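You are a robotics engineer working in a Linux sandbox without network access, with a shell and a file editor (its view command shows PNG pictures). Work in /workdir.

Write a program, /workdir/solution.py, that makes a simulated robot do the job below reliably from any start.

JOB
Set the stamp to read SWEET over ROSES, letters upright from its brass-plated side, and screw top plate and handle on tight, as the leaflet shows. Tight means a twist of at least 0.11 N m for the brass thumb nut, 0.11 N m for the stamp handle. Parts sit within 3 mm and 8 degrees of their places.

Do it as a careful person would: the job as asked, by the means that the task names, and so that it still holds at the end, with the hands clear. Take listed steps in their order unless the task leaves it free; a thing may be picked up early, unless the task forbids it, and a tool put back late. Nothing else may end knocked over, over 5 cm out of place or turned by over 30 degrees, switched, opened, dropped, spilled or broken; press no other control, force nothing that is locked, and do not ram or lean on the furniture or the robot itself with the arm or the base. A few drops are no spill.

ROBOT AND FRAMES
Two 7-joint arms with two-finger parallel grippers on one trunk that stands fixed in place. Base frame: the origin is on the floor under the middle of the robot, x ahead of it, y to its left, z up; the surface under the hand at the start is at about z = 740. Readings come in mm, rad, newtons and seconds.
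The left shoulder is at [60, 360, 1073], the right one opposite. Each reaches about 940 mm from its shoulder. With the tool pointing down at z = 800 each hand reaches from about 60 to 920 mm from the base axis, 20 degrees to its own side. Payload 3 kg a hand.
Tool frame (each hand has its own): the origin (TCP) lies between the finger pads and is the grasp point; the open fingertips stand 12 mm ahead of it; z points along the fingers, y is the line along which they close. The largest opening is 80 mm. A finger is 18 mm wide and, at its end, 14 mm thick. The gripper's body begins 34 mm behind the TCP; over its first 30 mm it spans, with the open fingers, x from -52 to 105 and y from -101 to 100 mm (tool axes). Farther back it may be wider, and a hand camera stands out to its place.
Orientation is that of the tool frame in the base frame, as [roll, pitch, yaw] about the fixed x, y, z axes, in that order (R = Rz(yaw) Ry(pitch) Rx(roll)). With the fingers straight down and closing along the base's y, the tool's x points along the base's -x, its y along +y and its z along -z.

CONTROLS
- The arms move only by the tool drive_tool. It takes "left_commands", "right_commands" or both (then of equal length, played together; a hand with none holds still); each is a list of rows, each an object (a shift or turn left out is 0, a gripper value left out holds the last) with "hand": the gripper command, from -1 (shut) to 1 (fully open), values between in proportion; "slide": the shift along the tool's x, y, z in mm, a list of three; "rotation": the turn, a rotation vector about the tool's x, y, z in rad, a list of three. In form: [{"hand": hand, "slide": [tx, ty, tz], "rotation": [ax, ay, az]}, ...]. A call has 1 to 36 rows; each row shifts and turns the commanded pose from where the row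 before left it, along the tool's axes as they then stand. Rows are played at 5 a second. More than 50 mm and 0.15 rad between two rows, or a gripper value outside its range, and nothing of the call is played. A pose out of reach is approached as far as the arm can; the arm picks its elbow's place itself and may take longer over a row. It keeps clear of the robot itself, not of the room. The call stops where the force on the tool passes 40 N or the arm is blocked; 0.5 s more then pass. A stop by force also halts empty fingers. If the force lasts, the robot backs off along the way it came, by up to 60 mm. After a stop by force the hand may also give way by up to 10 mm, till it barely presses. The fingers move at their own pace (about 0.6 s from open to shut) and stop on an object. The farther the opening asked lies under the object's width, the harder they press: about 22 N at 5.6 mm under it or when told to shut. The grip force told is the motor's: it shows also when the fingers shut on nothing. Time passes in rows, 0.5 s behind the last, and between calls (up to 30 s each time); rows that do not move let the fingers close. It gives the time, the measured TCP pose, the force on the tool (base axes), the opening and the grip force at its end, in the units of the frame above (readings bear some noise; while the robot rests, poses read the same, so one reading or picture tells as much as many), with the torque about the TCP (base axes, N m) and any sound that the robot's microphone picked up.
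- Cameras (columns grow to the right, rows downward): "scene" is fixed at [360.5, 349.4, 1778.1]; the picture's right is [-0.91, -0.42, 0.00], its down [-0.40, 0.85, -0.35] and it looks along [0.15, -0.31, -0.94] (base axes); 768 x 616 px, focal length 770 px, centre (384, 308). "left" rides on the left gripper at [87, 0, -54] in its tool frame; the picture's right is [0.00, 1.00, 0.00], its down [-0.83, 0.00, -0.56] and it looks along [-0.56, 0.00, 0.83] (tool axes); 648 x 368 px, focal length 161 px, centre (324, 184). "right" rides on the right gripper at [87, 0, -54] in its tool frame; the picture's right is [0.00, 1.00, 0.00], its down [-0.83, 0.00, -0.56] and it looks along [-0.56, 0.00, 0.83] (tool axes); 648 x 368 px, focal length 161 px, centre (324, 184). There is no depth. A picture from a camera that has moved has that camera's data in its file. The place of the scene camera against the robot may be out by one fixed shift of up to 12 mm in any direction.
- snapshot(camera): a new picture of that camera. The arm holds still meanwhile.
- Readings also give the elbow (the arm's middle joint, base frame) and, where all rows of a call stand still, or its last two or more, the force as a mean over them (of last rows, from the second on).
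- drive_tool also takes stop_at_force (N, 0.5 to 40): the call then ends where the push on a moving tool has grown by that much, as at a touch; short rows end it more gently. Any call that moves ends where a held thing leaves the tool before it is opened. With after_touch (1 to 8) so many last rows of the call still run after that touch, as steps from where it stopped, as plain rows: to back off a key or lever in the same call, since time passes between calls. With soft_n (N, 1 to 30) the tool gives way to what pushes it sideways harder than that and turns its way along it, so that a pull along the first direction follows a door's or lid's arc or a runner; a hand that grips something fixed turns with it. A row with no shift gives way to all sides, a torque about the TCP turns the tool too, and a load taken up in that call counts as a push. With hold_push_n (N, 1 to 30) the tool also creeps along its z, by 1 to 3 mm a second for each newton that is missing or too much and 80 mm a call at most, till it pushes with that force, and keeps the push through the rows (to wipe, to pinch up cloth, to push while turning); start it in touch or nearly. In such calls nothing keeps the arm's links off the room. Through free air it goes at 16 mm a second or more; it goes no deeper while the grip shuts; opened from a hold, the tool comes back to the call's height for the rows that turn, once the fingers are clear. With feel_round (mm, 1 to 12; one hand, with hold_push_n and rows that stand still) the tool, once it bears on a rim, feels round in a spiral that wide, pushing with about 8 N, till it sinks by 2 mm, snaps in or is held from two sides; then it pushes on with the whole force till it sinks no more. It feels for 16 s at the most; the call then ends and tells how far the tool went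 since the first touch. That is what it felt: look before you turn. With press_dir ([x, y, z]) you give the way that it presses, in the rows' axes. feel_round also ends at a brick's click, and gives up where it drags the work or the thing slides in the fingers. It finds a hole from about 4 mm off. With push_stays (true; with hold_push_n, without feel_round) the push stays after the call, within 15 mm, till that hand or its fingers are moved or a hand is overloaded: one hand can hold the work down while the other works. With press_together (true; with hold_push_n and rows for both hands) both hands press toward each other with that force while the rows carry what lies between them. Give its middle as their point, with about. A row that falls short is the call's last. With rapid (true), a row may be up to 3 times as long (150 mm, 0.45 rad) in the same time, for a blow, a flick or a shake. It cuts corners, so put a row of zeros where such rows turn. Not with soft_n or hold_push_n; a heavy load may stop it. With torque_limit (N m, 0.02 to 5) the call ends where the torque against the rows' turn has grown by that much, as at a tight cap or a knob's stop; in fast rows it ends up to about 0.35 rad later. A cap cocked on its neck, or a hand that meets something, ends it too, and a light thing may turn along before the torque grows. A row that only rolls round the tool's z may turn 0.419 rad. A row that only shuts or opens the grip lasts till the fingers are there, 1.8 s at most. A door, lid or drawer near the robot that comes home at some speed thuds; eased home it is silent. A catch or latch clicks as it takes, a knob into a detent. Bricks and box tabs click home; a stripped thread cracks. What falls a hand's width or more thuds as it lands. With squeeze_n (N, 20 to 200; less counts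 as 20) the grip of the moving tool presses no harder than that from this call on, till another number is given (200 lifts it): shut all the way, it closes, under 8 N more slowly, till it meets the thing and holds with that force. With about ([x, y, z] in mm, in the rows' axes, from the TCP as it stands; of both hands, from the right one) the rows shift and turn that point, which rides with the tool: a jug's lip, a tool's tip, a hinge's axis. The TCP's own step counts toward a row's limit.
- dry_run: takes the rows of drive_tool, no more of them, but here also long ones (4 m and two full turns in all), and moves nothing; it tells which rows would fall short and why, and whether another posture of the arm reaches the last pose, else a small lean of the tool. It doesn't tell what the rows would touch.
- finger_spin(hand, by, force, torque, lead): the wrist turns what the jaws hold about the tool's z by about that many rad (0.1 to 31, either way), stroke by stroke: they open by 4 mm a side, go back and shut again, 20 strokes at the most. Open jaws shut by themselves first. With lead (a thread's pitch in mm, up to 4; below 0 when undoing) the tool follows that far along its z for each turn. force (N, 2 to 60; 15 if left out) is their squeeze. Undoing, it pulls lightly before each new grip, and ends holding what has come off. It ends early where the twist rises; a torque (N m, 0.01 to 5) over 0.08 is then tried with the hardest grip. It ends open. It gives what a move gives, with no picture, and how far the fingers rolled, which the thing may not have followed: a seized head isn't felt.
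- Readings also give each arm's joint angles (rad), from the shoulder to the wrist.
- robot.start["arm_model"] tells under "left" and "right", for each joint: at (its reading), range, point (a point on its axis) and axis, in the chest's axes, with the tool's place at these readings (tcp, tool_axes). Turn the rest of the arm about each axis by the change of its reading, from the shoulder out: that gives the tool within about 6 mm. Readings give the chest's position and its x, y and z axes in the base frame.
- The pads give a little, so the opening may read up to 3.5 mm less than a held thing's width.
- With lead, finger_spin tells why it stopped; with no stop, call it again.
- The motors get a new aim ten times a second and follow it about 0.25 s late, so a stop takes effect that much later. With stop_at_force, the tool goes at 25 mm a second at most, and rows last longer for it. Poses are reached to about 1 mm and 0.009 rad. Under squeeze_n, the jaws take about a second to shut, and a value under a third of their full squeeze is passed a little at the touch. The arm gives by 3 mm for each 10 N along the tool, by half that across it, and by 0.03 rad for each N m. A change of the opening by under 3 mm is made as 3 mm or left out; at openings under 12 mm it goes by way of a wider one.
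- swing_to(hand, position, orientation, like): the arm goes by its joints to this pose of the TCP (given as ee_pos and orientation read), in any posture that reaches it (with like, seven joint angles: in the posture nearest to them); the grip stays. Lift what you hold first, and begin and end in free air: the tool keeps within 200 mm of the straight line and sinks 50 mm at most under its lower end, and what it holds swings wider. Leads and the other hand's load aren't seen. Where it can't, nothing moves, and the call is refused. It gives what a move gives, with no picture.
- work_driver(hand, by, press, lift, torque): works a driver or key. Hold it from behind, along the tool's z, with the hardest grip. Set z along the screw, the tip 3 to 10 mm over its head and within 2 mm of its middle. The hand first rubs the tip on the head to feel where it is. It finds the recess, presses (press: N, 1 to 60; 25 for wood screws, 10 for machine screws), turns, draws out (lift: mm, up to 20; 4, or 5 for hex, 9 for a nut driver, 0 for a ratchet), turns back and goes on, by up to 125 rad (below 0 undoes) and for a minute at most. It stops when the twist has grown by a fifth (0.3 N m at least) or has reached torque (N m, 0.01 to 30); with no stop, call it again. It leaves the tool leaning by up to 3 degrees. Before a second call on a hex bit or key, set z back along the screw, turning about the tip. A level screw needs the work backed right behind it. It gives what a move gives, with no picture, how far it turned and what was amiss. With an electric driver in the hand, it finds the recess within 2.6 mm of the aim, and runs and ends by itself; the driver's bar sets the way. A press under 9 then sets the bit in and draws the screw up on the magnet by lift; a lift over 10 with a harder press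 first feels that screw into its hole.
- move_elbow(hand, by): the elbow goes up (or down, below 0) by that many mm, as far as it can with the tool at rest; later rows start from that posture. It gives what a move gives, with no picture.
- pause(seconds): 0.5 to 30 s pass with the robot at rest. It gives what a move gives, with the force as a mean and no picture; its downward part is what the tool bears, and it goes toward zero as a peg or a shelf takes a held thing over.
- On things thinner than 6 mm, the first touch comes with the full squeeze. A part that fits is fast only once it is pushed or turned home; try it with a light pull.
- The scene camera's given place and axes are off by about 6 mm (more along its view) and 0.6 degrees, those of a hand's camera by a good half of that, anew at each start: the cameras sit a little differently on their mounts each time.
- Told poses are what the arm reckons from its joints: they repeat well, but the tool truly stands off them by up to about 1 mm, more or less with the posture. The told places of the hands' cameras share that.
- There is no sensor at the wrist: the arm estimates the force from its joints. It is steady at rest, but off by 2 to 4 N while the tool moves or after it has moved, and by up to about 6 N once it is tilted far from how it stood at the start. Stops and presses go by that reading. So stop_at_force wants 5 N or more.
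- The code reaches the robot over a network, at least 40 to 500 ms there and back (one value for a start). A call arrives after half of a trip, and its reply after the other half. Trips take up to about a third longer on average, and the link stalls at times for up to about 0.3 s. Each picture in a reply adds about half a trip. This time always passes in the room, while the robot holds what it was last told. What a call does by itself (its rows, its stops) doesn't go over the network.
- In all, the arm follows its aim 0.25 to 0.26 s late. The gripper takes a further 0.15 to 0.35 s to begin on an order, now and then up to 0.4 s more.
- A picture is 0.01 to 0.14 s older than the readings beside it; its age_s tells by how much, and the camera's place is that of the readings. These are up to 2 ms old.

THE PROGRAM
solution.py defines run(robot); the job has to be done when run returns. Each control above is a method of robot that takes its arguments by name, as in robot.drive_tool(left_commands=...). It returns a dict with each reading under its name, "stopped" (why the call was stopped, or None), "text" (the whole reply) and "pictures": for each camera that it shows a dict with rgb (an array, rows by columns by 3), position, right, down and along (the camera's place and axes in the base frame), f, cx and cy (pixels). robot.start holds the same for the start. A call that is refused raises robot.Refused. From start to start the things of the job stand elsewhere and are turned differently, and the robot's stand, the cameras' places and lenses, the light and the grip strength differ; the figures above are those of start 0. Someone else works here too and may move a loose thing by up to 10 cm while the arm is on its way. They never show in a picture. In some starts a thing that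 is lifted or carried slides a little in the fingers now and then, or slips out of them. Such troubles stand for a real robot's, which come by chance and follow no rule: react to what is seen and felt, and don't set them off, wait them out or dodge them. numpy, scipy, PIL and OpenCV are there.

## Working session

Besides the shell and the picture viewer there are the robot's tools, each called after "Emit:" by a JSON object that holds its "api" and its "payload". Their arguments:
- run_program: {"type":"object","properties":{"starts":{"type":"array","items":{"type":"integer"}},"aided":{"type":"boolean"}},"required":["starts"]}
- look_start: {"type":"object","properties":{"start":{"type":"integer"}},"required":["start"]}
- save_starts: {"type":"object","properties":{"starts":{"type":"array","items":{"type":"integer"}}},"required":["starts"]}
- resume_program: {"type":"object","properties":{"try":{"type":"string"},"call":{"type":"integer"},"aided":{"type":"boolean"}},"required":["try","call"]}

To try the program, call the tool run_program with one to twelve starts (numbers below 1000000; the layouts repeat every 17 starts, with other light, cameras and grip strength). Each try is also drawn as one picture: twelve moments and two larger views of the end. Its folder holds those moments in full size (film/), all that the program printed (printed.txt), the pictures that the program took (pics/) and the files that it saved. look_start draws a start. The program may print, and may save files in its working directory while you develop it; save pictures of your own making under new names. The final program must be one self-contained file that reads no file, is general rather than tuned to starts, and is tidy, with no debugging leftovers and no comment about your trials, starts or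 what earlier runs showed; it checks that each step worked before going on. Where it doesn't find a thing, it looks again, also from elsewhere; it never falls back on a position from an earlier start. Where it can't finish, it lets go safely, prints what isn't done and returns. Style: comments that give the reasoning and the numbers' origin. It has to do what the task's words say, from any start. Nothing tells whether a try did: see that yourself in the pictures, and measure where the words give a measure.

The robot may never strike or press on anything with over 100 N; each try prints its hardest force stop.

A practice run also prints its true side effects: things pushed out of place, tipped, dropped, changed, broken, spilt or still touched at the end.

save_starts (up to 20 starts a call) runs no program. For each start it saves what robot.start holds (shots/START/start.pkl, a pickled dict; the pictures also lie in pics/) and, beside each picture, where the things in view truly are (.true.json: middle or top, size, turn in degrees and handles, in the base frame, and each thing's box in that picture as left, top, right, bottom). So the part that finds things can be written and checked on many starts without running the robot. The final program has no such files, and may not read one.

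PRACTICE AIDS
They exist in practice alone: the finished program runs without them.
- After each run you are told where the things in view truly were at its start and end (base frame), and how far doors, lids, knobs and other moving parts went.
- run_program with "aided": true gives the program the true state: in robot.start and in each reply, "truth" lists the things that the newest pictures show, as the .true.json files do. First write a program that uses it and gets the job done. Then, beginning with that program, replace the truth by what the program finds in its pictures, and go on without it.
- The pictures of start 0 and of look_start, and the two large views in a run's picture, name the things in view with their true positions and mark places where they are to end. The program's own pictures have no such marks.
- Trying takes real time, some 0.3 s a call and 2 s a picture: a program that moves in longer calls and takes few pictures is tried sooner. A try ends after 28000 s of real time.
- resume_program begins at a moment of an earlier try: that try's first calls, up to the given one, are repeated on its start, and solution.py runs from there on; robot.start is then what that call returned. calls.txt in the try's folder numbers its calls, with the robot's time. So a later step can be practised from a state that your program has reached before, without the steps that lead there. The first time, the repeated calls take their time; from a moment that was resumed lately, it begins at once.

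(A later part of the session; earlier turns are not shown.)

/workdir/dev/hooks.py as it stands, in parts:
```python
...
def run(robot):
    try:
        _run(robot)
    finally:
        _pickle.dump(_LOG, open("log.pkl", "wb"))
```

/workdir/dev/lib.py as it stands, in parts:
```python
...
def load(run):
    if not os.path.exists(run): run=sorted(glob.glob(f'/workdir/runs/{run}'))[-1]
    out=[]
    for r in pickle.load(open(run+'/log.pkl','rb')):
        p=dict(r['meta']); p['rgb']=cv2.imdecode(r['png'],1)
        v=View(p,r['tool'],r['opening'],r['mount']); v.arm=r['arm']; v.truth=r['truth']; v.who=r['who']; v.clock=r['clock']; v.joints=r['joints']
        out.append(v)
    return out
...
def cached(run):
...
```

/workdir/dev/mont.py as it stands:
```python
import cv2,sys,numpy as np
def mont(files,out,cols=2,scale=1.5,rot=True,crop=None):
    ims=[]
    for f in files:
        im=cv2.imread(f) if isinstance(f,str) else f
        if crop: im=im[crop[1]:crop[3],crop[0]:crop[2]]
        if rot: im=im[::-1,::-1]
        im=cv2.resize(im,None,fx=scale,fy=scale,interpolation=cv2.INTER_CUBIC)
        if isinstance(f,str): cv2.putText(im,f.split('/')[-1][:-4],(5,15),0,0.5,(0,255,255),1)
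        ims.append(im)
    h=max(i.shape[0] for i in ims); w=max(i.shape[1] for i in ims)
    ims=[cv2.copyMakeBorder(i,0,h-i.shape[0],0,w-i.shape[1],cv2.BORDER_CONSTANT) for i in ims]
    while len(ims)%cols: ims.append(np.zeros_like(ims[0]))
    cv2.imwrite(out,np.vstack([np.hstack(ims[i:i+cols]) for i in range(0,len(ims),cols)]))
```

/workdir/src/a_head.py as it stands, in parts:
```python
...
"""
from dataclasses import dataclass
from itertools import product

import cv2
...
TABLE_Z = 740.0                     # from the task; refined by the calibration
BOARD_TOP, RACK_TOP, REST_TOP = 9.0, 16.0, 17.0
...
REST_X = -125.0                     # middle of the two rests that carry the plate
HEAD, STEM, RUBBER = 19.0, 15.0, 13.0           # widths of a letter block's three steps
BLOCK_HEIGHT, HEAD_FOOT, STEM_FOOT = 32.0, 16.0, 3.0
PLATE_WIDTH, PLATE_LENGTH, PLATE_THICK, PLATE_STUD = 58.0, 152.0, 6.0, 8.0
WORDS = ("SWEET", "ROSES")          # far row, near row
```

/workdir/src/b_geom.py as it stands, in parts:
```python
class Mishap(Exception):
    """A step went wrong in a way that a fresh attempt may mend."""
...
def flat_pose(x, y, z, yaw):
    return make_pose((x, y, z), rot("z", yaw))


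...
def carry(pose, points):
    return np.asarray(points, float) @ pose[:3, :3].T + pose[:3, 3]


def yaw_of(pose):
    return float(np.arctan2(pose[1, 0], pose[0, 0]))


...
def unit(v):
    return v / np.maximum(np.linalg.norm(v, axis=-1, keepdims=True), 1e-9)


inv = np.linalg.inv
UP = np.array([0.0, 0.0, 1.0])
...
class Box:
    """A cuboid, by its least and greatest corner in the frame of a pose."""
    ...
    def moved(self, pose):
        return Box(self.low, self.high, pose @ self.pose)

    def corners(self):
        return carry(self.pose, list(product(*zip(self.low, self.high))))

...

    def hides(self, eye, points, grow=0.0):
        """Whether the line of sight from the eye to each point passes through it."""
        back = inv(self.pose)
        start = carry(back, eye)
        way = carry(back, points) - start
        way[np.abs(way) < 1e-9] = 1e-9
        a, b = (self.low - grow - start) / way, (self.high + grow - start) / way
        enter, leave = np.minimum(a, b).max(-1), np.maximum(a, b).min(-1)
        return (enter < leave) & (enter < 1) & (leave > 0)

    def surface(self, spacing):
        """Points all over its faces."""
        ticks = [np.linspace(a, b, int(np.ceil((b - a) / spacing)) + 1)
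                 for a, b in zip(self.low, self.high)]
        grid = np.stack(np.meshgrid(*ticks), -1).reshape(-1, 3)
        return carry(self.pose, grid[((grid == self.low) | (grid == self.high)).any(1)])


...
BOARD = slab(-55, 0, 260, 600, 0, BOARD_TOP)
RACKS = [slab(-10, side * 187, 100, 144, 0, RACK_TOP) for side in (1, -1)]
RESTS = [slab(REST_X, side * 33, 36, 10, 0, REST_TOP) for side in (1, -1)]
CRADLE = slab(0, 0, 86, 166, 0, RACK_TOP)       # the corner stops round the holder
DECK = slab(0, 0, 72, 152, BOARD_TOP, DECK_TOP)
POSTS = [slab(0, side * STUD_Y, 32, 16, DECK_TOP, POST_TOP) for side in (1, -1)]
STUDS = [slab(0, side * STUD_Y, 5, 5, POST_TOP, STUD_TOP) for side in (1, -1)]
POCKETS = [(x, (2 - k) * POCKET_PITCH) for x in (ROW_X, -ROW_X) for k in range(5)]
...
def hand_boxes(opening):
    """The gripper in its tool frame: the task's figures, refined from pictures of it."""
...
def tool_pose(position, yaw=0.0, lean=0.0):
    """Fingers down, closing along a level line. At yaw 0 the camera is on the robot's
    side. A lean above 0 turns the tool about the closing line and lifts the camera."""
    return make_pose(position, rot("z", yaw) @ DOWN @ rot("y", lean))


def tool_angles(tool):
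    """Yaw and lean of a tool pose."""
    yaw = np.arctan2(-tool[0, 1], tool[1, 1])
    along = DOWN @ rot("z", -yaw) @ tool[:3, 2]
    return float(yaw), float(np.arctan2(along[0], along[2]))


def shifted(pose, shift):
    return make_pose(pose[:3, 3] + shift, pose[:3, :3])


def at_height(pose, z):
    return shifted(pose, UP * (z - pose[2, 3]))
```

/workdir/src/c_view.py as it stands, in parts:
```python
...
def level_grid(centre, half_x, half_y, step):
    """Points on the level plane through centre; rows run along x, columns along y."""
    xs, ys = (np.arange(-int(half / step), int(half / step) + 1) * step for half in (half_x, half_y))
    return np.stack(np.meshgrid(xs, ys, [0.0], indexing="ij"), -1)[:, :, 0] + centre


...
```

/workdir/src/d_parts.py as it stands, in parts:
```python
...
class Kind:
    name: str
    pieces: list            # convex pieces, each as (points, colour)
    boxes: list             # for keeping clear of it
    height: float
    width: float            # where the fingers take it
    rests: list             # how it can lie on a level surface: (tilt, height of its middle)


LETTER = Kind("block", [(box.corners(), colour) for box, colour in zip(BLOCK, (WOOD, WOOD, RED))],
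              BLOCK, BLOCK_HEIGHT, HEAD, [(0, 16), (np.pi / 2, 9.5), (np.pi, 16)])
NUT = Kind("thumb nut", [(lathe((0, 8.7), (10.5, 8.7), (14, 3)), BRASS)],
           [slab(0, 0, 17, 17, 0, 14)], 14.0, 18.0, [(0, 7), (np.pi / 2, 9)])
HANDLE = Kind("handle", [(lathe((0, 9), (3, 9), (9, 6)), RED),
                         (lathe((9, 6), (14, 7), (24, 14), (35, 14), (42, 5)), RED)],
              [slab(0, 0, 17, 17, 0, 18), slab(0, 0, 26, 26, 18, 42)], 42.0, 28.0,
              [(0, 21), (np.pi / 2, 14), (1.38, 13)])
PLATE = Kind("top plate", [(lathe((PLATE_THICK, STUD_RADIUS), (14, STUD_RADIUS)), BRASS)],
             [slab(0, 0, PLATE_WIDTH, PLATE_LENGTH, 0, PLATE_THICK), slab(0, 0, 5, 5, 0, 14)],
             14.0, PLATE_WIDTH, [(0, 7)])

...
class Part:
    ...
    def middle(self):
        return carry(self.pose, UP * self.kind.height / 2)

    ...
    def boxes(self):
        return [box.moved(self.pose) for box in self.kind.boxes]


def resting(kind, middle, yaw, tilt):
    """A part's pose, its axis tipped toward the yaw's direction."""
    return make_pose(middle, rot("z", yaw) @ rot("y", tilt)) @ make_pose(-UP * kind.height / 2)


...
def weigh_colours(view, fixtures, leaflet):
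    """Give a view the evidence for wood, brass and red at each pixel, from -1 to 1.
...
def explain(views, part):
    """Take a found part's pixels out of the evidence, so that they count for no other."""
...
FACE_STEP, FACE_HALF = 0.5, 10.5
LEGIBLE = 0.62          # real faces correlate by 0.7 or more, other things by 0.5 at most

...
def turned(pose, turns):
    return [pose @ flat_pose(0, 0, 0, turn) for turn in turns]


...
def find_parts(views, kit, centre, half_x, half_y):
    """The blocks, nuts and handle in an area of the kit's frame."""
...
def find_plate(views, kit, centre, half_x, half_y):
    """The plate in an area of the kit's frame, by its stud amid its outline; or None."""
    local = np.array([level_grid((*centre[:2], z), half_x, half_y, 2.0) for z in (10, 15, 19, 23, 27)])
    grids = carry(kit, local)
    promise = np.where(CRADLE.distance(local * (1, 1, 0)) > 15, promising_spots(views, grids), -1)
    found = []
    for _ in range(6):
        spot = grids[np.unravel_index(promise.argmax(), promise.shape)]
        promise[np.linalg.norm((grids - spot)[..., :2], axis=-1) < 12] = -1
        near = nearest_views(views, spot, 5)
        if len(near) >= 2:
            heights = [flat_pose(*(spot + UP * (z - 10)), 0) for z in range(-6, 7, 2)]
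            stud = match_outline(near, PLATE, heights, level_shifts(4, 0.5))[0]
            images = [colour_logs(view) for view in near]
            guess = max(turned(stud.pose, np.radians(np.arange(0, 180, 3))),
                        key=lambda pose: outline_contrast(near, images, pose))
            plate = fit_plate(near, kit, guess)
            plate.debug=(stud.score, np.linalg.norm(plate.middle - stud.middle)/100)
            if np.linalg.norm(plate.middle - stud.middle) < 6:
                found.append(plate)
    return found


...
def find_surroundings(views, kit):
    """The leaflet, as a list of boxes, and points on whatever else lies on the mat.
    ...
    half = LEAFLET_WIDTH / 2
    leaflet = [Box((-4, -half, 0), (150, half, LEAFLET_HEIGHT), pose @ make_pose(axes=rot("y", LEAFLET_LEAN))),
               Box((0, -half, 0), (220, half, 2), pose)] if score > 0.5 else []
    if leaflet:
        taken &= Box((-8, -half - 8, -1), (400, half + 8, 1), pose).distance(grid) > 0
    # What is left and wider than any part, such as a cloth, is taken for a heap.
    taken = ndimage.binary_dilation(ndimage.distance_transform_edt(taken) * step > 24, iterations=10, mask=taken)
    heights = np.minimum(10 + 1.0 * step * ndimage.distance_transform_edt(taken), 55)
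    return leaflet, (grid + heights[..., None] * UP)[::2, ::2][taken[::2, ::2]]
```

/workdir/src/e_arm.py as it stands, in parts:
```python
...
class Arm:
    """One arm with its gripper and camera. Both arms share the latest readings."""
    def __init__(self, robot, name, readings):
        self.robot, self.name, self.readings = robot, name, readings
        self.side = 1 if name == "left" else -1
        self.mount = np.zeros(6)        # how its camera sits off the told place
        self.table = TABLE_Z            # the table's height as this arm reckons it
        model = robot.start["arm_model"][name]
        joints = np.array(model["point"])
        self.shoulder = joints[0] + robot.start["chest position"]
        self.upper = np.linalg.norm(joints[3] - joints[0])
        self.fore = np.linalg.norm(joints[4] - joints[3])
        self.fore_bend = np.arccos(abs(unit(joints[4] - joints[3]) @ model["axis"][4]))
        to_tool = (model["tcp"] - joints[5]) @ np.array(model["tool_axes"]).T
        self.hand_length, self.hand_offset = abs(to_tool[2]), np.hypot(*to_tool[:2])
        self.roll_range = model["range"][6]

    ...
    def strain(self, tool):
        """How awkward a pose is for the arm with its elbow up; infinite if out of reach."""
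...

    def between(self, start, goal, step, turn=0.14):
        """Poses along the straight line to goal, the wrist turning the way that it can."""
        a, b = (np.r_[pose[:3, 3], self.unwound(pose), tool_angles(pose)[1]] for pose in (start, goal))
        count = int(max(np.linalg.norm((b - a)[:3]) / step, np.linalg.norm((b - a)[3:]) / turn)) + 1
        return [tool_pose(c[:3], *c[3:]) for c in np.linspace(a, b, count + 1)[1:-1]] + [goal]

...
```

```bash
cd /workdir; python3 - <<'E'
s=open('src/d_parts.py').read()
s=s.replace('''            plate.debug=(stud.score, np.linalg.norm(plate.middle - stud.middle)/100)
            if np.linalg.norm(plate.middle - stud.middle) < 6:
                found.append(plate)
    return found
''','''            if np.linalg.norm(plate.middle - stud.middle) < 5 and plate.score > 0.45:
                found.append(plate)
    return max(found, key=lambda plate: plate.score, default=None)
''')
s=s.replace("LEGIBLE = 0.62          # real faces correlate by 0.7 or more, other things by 0.5 at most","LEGIBLE = 0.58          # real faces correlate by 0.65 or more, other things by 0.5 at most")
s=s.replace("    return leaflet, (grid + heights[..., None] * UP)[::2, ::2][taken[::2, ::2]]","    return leaflet, (grid + heights[..., None] * UP)[taken]")
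open('src/d_parts.py','w').write(s)
s=open('src/b_geom.py').read()
a=s.index("    def hides("); b=s.index("    def surface(")
s=s[:a]+'''    def crossing(self, starts, ends, grow=0.0):
        """The share of each line's length at which it enters; infinite if it misses."""
        back = inv(self.pose)
        start = carry(back, starts)
        way = carry(back, ends) - start
        way[np.abs(way) < 1e-9] = 1e-9
        a, b = (self.low - grow - start) / way, (self.high + grow - start) / way
        enter, leave = np.minimum(a, b).max(-1), np.maximum(a, b).min(-1)
        return np.where((enter < leave) & (leave > 0), enter, np.inf)

'''+s[b:]
open('src/b_geom.py','w').write(s)
s=open('src/a_head.py').read().replace("from dataclasses import dataclass\n","from dataclasses import dataclass\nfrom functools import lru_cache\n"); open('src/a_head.py','w').write(s)
s=open('src/e_arm.py').read()
s=s.replace("        self.table = TABLE_Z            # the table's height as this arm reckons it\n","        self.kit = None                 # the kit's frame as this arm reckons it\n")
open('src/e_arm.py','w').write(s)
E
cat > src/f_plan.py <<'E'


# --------------------------------------------------------------------------------------
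# Planning
# --------------------------------------------------------------------------------------
TRAVEL = 102.0          # the TCP's height over the table on its way: a held block clears the studs
PAD_POINT = 6.0         # the pads' middle of contact, ahead of the TCP


@lru_cache(maxsize=None)
def hand_points(opening):
    return np.vstack([box.surface(float(np.clip(-box.high[2] / 7, 3, 14))) for box in hand_boxes(opening)])


class Relief:
    """All that stands on the table as a height map, to keep the hand clear of it.

    Whatever is clear of a height map can be reached from straight above.
    """
    STEP, CORNER, CELLS = 2.0, np.array([150.0, -800.0]), (520, 800)
    MARGINS = ((2, np.inf), (4, 2.0), (8, 0.6), (16, 0.15))     # room in mm, and the cost of less

    def __init__(self, table, boxes, heaps):
        self.heights = np.full(self.CELLS, table, np.float32)
        for box in boxes:
            low, high = (self.cell(bound) for bound in (box.corners().min(0), box.corners().max(0)))
            xs, ys = np.mgrid[low[0]:high[0] + 1, low[1]:high[1] + 1]
            ground = np.dstack([np.dstack([xs, ys]) * self.STEP + self.CORNER, np.full(xs.shape, table)])
            tops = table + 500 * (1 - box.crossing(ground + 500 * UP, ground))
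            self.heights[xs, ys] = np.maximum(self.heights[xs, ys], tops)
        self.grown = [self.widened(self.heights, room) for room, _ in self.MARGINS]
        self.soft = np.zeros(self.CELLS, np.float32)
        self.soft[self.cell(heaps)] = heaps[:, 2]
        self.soft = self.widened(self.soft, 4)

    def cell(self, points):
        index = np.rint((np.asarray(points)[..., :2] - self.CORNER) / self.STEP).astype(int)
        return tuple(np.clip(index[..., k], 0, self.CELLS[k] - 1) for k in (0, 1))

    def widened(self, heights, radius):
        size = 2 * int(radius / self.STEP) + 1
        return cv2.dilate(heights, cv2.getStructuringElement(cv2.MORPH_ELLIPSE, (size, size)))

    def cramp(self, points):
        """What it costs to have the hand's points here; infinite if they would hit."""
        cell, z = self.cell(points), points[:, 2]
        cost = max(0.0, (self.soft[cell] - z).max()) / 12       # a cloth may be brushed
        for grown, (_, price) in zip(self.grown, self.MARGINS):
            if (grown[cell] + 1.0 > z).any():
                return cost + price
        return cost

    def open_places(self, arms):
        """Level places with the most room round them, that both arms reach well."""
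        rough = (self.widened(self.heights, 24) + self.widened(-self.heights, 24) > 1) | (self.soft > 0)
        room = ndimage.distance_transform_edt((self.heights < self.heights.min() + BOARD_TOP + 2)
                                              & (self.soft == 0)) * self.STEP
        places = level_grid((500, 0, 0), 160, 280, 20).reshape(-1, 3)
        places[:, 2] = self.heights[self.cell(places)]
        far = np.max([np.linalg.norm((places - arm.shoulder)[:, :2], axis=1) for arm in arms], 0)
        worth = np.where(rough[self.cell(places)] | (far > 730), 0, np.minimum(room[self.cell(places)], 120))
        chosen = []
        while worth.max() > 40 and len(chosen) < 12:
            chosen.append(places[worth.argmax()])
            worth[np.linalg.norm(places - chosen[-1], axis=1) < 70] = 0
        return chosen


@dataclass
class Grip:
    tool: np.ndarray        # the tool's pose at the part
    hold: np.ndarray        # the part's pose in the tool once the fingers have squared it
    width: float
    opening: float
    cost: float


@dataclass
class Plan:
    arm: Arm
    grip: Grip
    release: np.ndarray     # the tool's pose where it lets go
    cost: float


def lowest_point(kind, pose):
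    return min(carry(pose, points)[:, 2].min() for points, _ in kind.pieces + [(kind.boxes[0].corners(), 0)] * (kind is PLATE))


def grip_pose(point, tips, yaw, lean):
    """The tool with its pads' middle over a point and its fingertips' lowest corner at tips."""
    tool = tool_pose(point, yaw, lean)
    tool = shifted(tool, -PAD_POINT * tool[:3, 2])
    return at_height(tool, tips + 12 * np.cos(lean) + 9 * abs(np.sin(lean)))


def grips(part, for_seating):
    """The ways to take a part, whether or not the arm can: for its seat, or to shift it."""
    kind, pose = part.kind, part.pose
    bottom, width, skews = lowest_point(kind, pose), kind.width, [0.0]
    leans = (0, -0.12, 0.12, -0.24, 0.24, -0.4, 0.4, -0.52, 0.52, -0.62, 0.7, 0.85, 0.93, 1.02)
    if kind is PLATE:       # by its long edges, at or near the middle
        yaws = yaw_of(pose) + np.array([0.5, -0.5]) * np.pi
        spots = [(carry(pose, (0, y, 3)), abs(y) / 20) for y in (0, -10, 10, -25, 25)]
        spots = [(point, point[2] - 3 - 29 * abs(pose[2, 0]) + rise, cost + extra)
                 for point, cost in spots for rise, extra in ((-3, 0), (1.5, 0.5), (3, 2))]
    elif np.sin(part.tilt) > 0.5:       # lying: across the axis, as low as the ground allows
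        yaws = np.arctan2(pose[1, 2], pose[0, 2]) + np.array([0, np.pi])
        point = carry(pose, UP * kind.waist)
        spots = [(point, max(bottom + rise, point[2] - 11), cost) for rise, cost in ((2, 0), (6, 0.4), (11, 1.2))]
    else:
        yaws = yaw_of(pose) + np.arange(0, 6.28, np.pi / 2 if kind is LETTER else np.pi / 6)
        depth = kind.grip_depth
        if kind is LETTER:  # shutting fingers square a block that is turned by up to 25 degrees
            skews = [0.0, -0.2, 0.2, -0.4, 0.4]
            depth, width = (15, STEM) if part.tilt > 2 else (depth if for_seating else 13, HEAD)
        spots = [(part.middle, bottom + kind.height - depth, 0.0)]
    if for_seating:         # what is screwed must be on the tool's axis
        leans = leans[:5] if kind is LETTER else (0,)
    for yaw, skew, lean, (point, tips, cost) in product(yaws, skews, leans, spots):
        if kind is PLATE:
            lean += np.arcsin(pose[:3, 2] @ (np.cos(yaw), np.sin(yaw), 0)) * -1
        hold = inv(grip_pose(point, tips, yaw, lean)) @ pose
        for gap, extra in ((9, 0.0), (5, 0.7)):     # on each side of the part
            yield Grip(grip_pose(point, tips, yaw + skew, lean), hold, width, width + 2 * gap,
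                       cost + extra + 3 * abs(skew) + (3 if for_seating else 0.5) * abs(lean))


def effort(arm, relief, tool, opening):
    """The cost of coming down to a pose from the travelling height."""
    cost = arm.strain(tool)
    if cost < np.inf:
        cost += relief.cramp(carry(tool, hand_points(opening)))
    if cost < np.inf:
        cost += 0.3 * arm.strain(at_height(tool, TABLE_Z + TRAVEL))
    return cost


def cheapest(arms, relief, options, best_release):
    """The best plan over arms and grips; best_release(arm, grip) gives (cost, pose)."""
    best = Plan(None, None, None, np.inf)
    for grip, arm in product(sorted(options, key=lambda grip: grip.cost), arms):
        if grip.cost >= best.cost:
            break
        cost = grip.cost + arm.grudge(grip.tool) + effort(arm, relief, grip.tool, grip.opening)
        if cost < best.cost:
            cost += relief.cramp(carry(grip.tool, hand_points(grip.width))) / 2
        if cost < best.cost:
            more, release = best_release(arm, grip)
            if cost + more < best.cost:
                best = Plan(arm, grip, release, cost + more)
    return best


def plan_seating(arms, relief, part, seat):
    """How to bring a part to its seat in one grip."""
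    if part.tilt > 0.3 or (part.kind is PLATE and abs(part.pose[2, 0]) > 0.04):
        return Plan(None, None, None, np.inf)
    turns = {LETTER.name: [0], PLATE.name: [0, np.pi]}.get(part.kind.name, np.arange(0, 6.28, np.pi / 6))

    def best_release(arm, grip):
        options = []
        for pose in turned(seat, turns):
            tool = pose @ inv(grip.hold)
            # The fingers themselves come down to the neighbours; the rest must have room.
            options.append((effort(arm, relief, shifted(tool, 24 * UP), grip.width) + arm.strain(tool), tool))
        return min(options, key=lambda option: option[0])

    return cheapest(arms, relief, grips(part, True), best_release)


def plan_shifting(arms, relief, part, places):
    """How to set a part down at one of some open places, if possible more upright."""
    kind, known = part.kind, {}

    def set_down(arm, grip, lean):
        options = [(np.inf, None)]
        for place, yaw in product(places, np.arange(0, 6.28, np.pi / 6)):
            tool = tool_pose(place, yaw, lean)
            pose = tool @ grip.hold
            shift = place - (*carry(pose, UP * kind.height / 2)[:2], lowest_point(kind, pose))
            tool = shifted(tool, shift)
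            # What is left lying is best stood up from the end that points to the shoulder.
            askew = np.hypot(*pose[:2, 2]) - pose[:2, 2] @ unit((arm.shoulder - place)[:2])
            options.append((effort(arm, relief, shifted(tool, UP), grip.opening) + askew, tool))
        return min(options, key=lambda option: option[0])

    def best_release(arm, grip):
        lean, axis = tool_angles(grip.tool)[1], grip.hold[:3, 2]
        if part.tilt > 2:           # upside down: lay it on its side first
            leans = [(lean + way * turn, 0.0) for way in (1, -1) for turn in (1.5, 1.3)]
        elif part.tilt > 0.5:       # stand it up; it rights itself from the last few degrees
            upright = np.arctan2(axis[0], -axis[2])
            leans = [(upright - np.sign(upright) * short, 5 * short) for short in (0, 0.07, 0.14)]
            leans += [(lean, 6.0)] + [(upright - np.sign(upright) * 0.5, 1.0)] * (kind is NUT)
        else:
            leans = [(lean, 0.0)]
        options = [(np.inf, None)]
        for lean, extra in leans:
            key = (arm.name, round(lean, 2), grip.opening, *np.round(grip.hold[:3, 2:], 1).ravel())
            if -0.8 < lean < 1.2:
                if key not in known:
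                    known[key] = set_down(arm, grip, lean)
                options.append((known[key][0] + extra, known[key][1]))
        return min(options, key=lambda option: option[0])

    return cheapest(arms, relief, grips(part, False), best_release)


def route(arm, relief, goal, points):
    """Waypoints to the goal on which these points of the tool's frame keep clear."""
    start = arm.tool
    steps = [(0, 0), (-50, 0), (-30, 50), (-30, -50), (-110, 0), (-110, 70), (-110, -70), (-220, 0)]
    options = []
    for out, back in sorted(product(steps, steps), key=lambda pair: np.abs(pair).sum()):
        goals = [shifted(start, (*out, 0))] * any(out) + [shifted(goal, (*back, 0))] * any(back) + [goal]
        poses = [pose for a, b in zip([start] + goals, goals) for pose in arm.between(a, b, 20)]
        cost = max(relief.cramp(carry(pose, points)) + min(arm.strain(pose), 20) / 2 for pose in poses)
        options.append((cost + np.abs([out, back]).sum() / 200, goals))
        if cost < 1:
            break
    cost, goals = min(options, key=lambda option: option[0])
    if cost == np.inf:
        raise Mishap(f"the {arm.name} arm has no clear way")
    return goals
E
python3 - <<'E'
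s=open('/workdir/src/d_parts.py').read()
s=s.replace('''    width: float            # where the fingers take it
''','''    width: float            # where the fingers take it
    waist: float            # the height of that place
    grip_depth: float       # how far the fingertips reach down from its top when it stands
''')
s=s.replace("BLOCK, BLOCK_HEIGHT, HEAD, [(0, 16)","BLOCK, BLOCK_HEIGHT, HEAD, 23.0, 7.5, [(0, 16)")
s=s.replace("14.0, 18.0, [(0, 7)","14.0, 18.0, 6.0, 11.8, [(0, 7)").replace("42.0, 28.0,\n","42.0, 28.0, 29.5, 21.0,\n").replace("14.0, PLATE_WIDTH, [(0, 7)]","14.0, PLATE_WIDTH, 3.0, 17.0, [(0, 7)]")
open('/workdir/src/d_parts.py','w').write(s)
s=open('/workdir/src/e_arm.py').read()
s=s.replace('''    def between(self''','''    def grudge(self, tool):
        """An extra cost for a grip like those that have failed, so that another is tried."""
        return 1.5 * sum(np.linalg.norm((tool - failed)[:3, 3]) < 15 and np.abs(tool - failed)[:3, :3].max() < 0.1
                         for failed in self.failures)

    def between(self''').replace("        model = robot","        self.failures = []              # tool poses at which a grip went wrong\n        model = robot")
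open('/workdir/src/e_arm.py','w').write(s)
E
cat > dev/t3.py <<'E'
exec(open('dev/lib.py').read())
class Rb: pass
def scene(run):
    f=f'dev/scene_{run}.pkl'
    if not os.path.exists(f):
        o,T=cached(run); found=[]; VV=o['left'][1]+o['right'][1]
        lf,cl=find_surroundings(VV,o['left'][0])
        for a,(k,S,C) in o.items():
            fx=[b.moved(k) for b in RACKS+RESTS+[CRADLE,DECK]+POSTS+STUDS]
            for v in S: weigh_colours(v,fx,lf)
            found+=find_parts(S,k,(-50,(1 if a=='left' else -1)*215),300,215)
        for p in found: explain(VV,p)
        found.append(find_plate(VV,k,(-125,0),160,200))
        pickle.dump((k,[(b.low,b.high,b.pose) for b in lf],cl,[(p.kind.name,p.pose,p.letter) for p in found]),open(f,'wb'))
    k,lf,cl,P=pickle.load(open(f,'rb')); K={x.name:x for x in (LETTER,NUT,HANDLE,PLATE)}
    return k,[Box(*b) for b in lf],cl,[Part(K[n],p,1,l) for n,p,l in P]
def desc(pl):
    if pl.arm is None: return 'none'
    return f"{pl.arm.name[0]} c{pl.cost:.1f} lean {tool_angles(pl.grip.tool)[1]:.2f}>{tool_angles(pl.release)[1]:.2f} op {pl.grip.opening:.0f} gc {pl.grip.cost:.1f}"
def one(run):
    k,lf,cl,parts=scene(run); d=pickle.load(open('shots/0/start.pkl','rb')); r=Rb(); r.start=d
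    arms=[Arm(r,n,dict(d)) for n in('left','right')]; out=[]; t0=time.time(); placed=[]; nd=0
    fx=[b.moved(k) for b in [BOARD]+RACKS+RESTS+[CRADLE,DECK]+POSTS+STUDS]+lf
    steps=[(LETTER,l,k@flat_pose(x,y,11,-np.pi/2)) for l,(x,y) in zip(''.join(WORDS),POCKETS)]+[(PLATE,None,k@flat_pose(0,0,43,0))]+[(NUT,None,k@flat_pose(0,y,49,0)) for y in(67,-67)]+[(HANDLE,None,k@flat_pose(0,0,49,0))]
    need=list('SWEETROSES')
    for p in parts:
        if p.letter: need.remove(p.letter)
    for p in parts:
        if p.kind is LETTER and not p.letter: p.letter=need.pop()
    for kind,l,seat in steps:
        for att in range(5):
            c=[p for p in parts if p.kind is kind and p.letter==l]
            rel={id(p):Relief(k[2,3],fx+[b for q in parts+placed if q is not p for b in q.boxes()],cl) for p in c}
            pl,p=min(((plan_seating(arms,rel[id(p)],p,seat),p) for p in c),key=lambda o:o[0].cost)
            if pl.cost<(5 if att==0 else 50):
                if pl.cost>3 or att: out.append(f'   seat {kind.name} {l} {desc(pl)}')
                else: nd+=1
                parts=[q for q in parts if q is not p]; p.pose=seat; placed.append(p); break
            sp,p=min(((plan_shifting(arms,rel[id(p)],p,rel[id(p)].open_places(arms) if kind is not PLATE else [carry(k,(REST_X,0,REST_TOP))]),p) for p in c),key=lambda o:o[0].cost)
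            out.append(f'   shift {kind.name} {l} at {np.round(p.middle-k[:3,3])} tilt {p.tilt:.1f} (direct {pl.cost:.1f}) {desc(sp)} to {None if sp.arm is None else np.round(sp.release[:2,3])}')
            if sp.arm is None: break
            q=Part(kind,sp.release@sp.grip.hold); t,h=min(kind.rests,key=lambda r:abs(r[0]-q.tilt))
            yaw=np.arctan2(q.pose[1,2],q.pose[0,2]) if np.sin(t)>.1 else yaw_of(q.pose)
            p.pose=resting(kind,(*q.middle[:2],lowest_point(kind,q.pose)+h),yaw,t)
    print(run,int(run[-2:])%17,'direct',nd,f'{time.time()-t0:.0f}s\n'+'\n'.join(out),flush=True)
if __name__=='__main__':
    from multiprocessing import Pool
    cv2.setNumThreads(1)
    Pool(2).map(one,sys.argv[1:],1)
E
export OMP_NUM_THREADS=1 OPENBLAS_NUM_THREADS=1; python3 dev/t3.py 011_start{34,36,40,39,43,44} 2>&1 | tail -70
```

```text
011_start36 2 direct 12 10s
   shift block E at [  46. -321.   10.] tilt 1.6 (direct inf) r c3.7 lean -0.40>1.03 op 37 gc 1.4 to [ 353. -193.]
   seat block E r c1.6 lean 0.12>0.12 op 37 gc 0.4
   shift handle None at [-245.  -75.   13.] tilt 1.4 (direct inf) r c1.2 lean -0.24>1.14 op 46 gc 0.1 to [ 342. -199.]
   seat handle None l c1.7 lean 0.00>0.00 op 46 gc 0.0
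011_start34 0 direct 11 36s
   shift block E at [-245. -267.   16.] tilt 3.1 (direct inf) r c1.0 lean 0.70>-0.60 op 33 gc 0.3 to [352.   7.]
   shift block E at [-333.  -41.   10.] tilt 1.6 (direct inf) l c2.0 lean 0.85>-0.65 op 37 gc 0.4 to [346.  77.]
   seat block E r c1.3 lean 0.00>0.00 op 37 gc 0.0
   shift block E at [ 115. -283.   10.] tilt 1.6 (direct inf) r c7.0 lean 0.00>0.00 op 37 gc 0.0 to [337. 274.]
   shift block E at [-333.  239.   10.] tilt 1.6 (direct inf) l c2.1 lean 0.85>-0.65 op 37 gc 0.4 to [346. -43.]
   seat block E l c1.1 lean 0.00>0.00 op 37 gc 0.0
   shift handle None at [  26. -277.   22.] tilt 1.4 (direct inf) r c2.4 lean -0.24>1.14 op 46 gc 1.3 to [ 348. -195.]
   seat handle None l c0.9 lean 0.00>0.00 op 46 gc 0.0
011_start40 6 direct 9 21s
   seat block E l c3.7 lean -0.24>-0.24 op 37 gc 1.3
   shift block R at [  65. -151.   25.] tilt 0.0 (direct inf) r c1.4 lean 0.52>0.52 op 37 gc 0.3 to [341.  43.]
   seat block R l c1.5 lean 0.12>0.12 op 37 gc 0.4
   shift block E at [  68. -270.   25.] tilt 0.0 (direct inf) r c1.1 lean -0.24>-0.24 op 37 gc 0.1 to [341. 200.]
   seat block E l c1.8 lean 0.12>0.12 op 37 gc 0.4
   shift block S at [-227.  160.   10.] tilt 1.6 (direct inf) r c1.4 lean -0.52>1.05 op 37 gc 0.3 to [ 346. -196.]
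   seat block S l c1.1 lean 0.00>0.00 op 37 gc 0.0
   shift handle None at [-106. -116.   23.] tilt 1.6 (direct inf) l c1.5 lean -0.40>1.10 op 46 gc 0.2 to [342. 199.]
   shift handle None at [-432.   60.   21.] tilt 0.0 (direct inf) r c0.7 lean 0.12>0.12 op 46 gc 0.1 to [340. 201.]
   shift handle None at [-432.   60.   21.] tilt 0.0 (direct inf) r c0.7 lean 0.12>0.12 op 46 gc 0.1 to [340. 201.]
   shift handle None at [-432.   60.   21.] tilt 0.0 (direct inf) r c0.7 lean 0.12>0.12 op 46 gc 0.1 to [340. 201.]
   shift handle None at [-432.   60.   21.] tilt 0.0 (direct inf) r c0.7 lean 0.12>0.12 op 46 gc 0.1 to [340. 201.]
011_start39 5 direct 11 13s
   shift block T at [208. 250.  17.] tilt 0.0 (direct inf) l c1.5 lean -0.40>-0.40 op 37 gc 0.2 to [ 342. -101.]
   seat block T l c1.2 lean 0.00>0.00 op 37 gc 0.0
   shift block E at [-204. -236.   10.] tilt 1.6 (direct inf) l c2.6 lean 0.85>-0.65 op 37 gc 0.4 to [346. -43.]
   seat block E l c1.2 lean 0.00>0.00 op 37 gc 0.0
   shift handle None at [-131. -217.   23.] tilt 1.6 (direct inf) r c1.1 lean -0.52>1.05 op 46 gc 0.3 to [ 343. -198.]
   seat handle None l c1.0 lean 0.00>0.00 op 46 gc 0.0
011_start43 9 direct 9 12s
   shift block W at [-113.  346.   10.] tilt 1.6 (direct inf) l c0.9 lean -0.52>1.05 op 37 gc 0.3 to [346. 196.]
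   seat block W r c1.6 lean 0.00>0.00 op 37 gc 0.0
   shift block S at [ 186. -235.   16.] tilt 0.0 (direct inf) r c3.3 lean -0.62>-0.62 op 37 gc 1.5 to [343.  42.]
   seat block S r c1.2 lean 0.00>0.00 op 37 gc 0.0
   shift top plate None at [-100.   30.   22.] tilt 0.2 (direct inf) l c3.2 lean 0.00>0.00 op 76 gc 1.8 to [619.   2.]
   seat top plate None r c1.6 lean 0.00>0.00 op 76 gc 0.5
   seat thumb nut None l c3.0 lean 0.00>0.00 op 36 gc 0.0
   shift handle None at [-144. -229.   23.] tilt 1.6 (direct inf) l c1.3 lean -0.52>1.05 op 46 gc 0.3 to [343. 198.]
   seat handle None r c1.1 lean 0.00>0.00 op 46 gc 0.0
011_start44 10 direct 11 17s
   shift block R at [-206. -144.   10.] tilt 1.6 (direct inf) l c2.7 lean 0.93>-0.64 op 37 gc 0.9 to [349.  15.]
   seat block R r c1.3 lean 0.00>0.00 op 37 gc 0.0
   shift block E at [-214. -236.   10.] tilt 1.6 (direct inf) l c1.4 lean -0.52>1.05 op 37 gc 0.3 to [346. 196.]
   seat block E r c1.1 lean 0.00>0.00 op 37 gc 0.0
   shift handle None at [-263.  130.   13.] tilt 1.4 (direct inf) r c1.0 lean 0.70>-0.68 op 46 gc 0.3 to [343.  42.]
   seat handle None r c1.1 lean 0.00>0.00 op 46 gc 0.0
```

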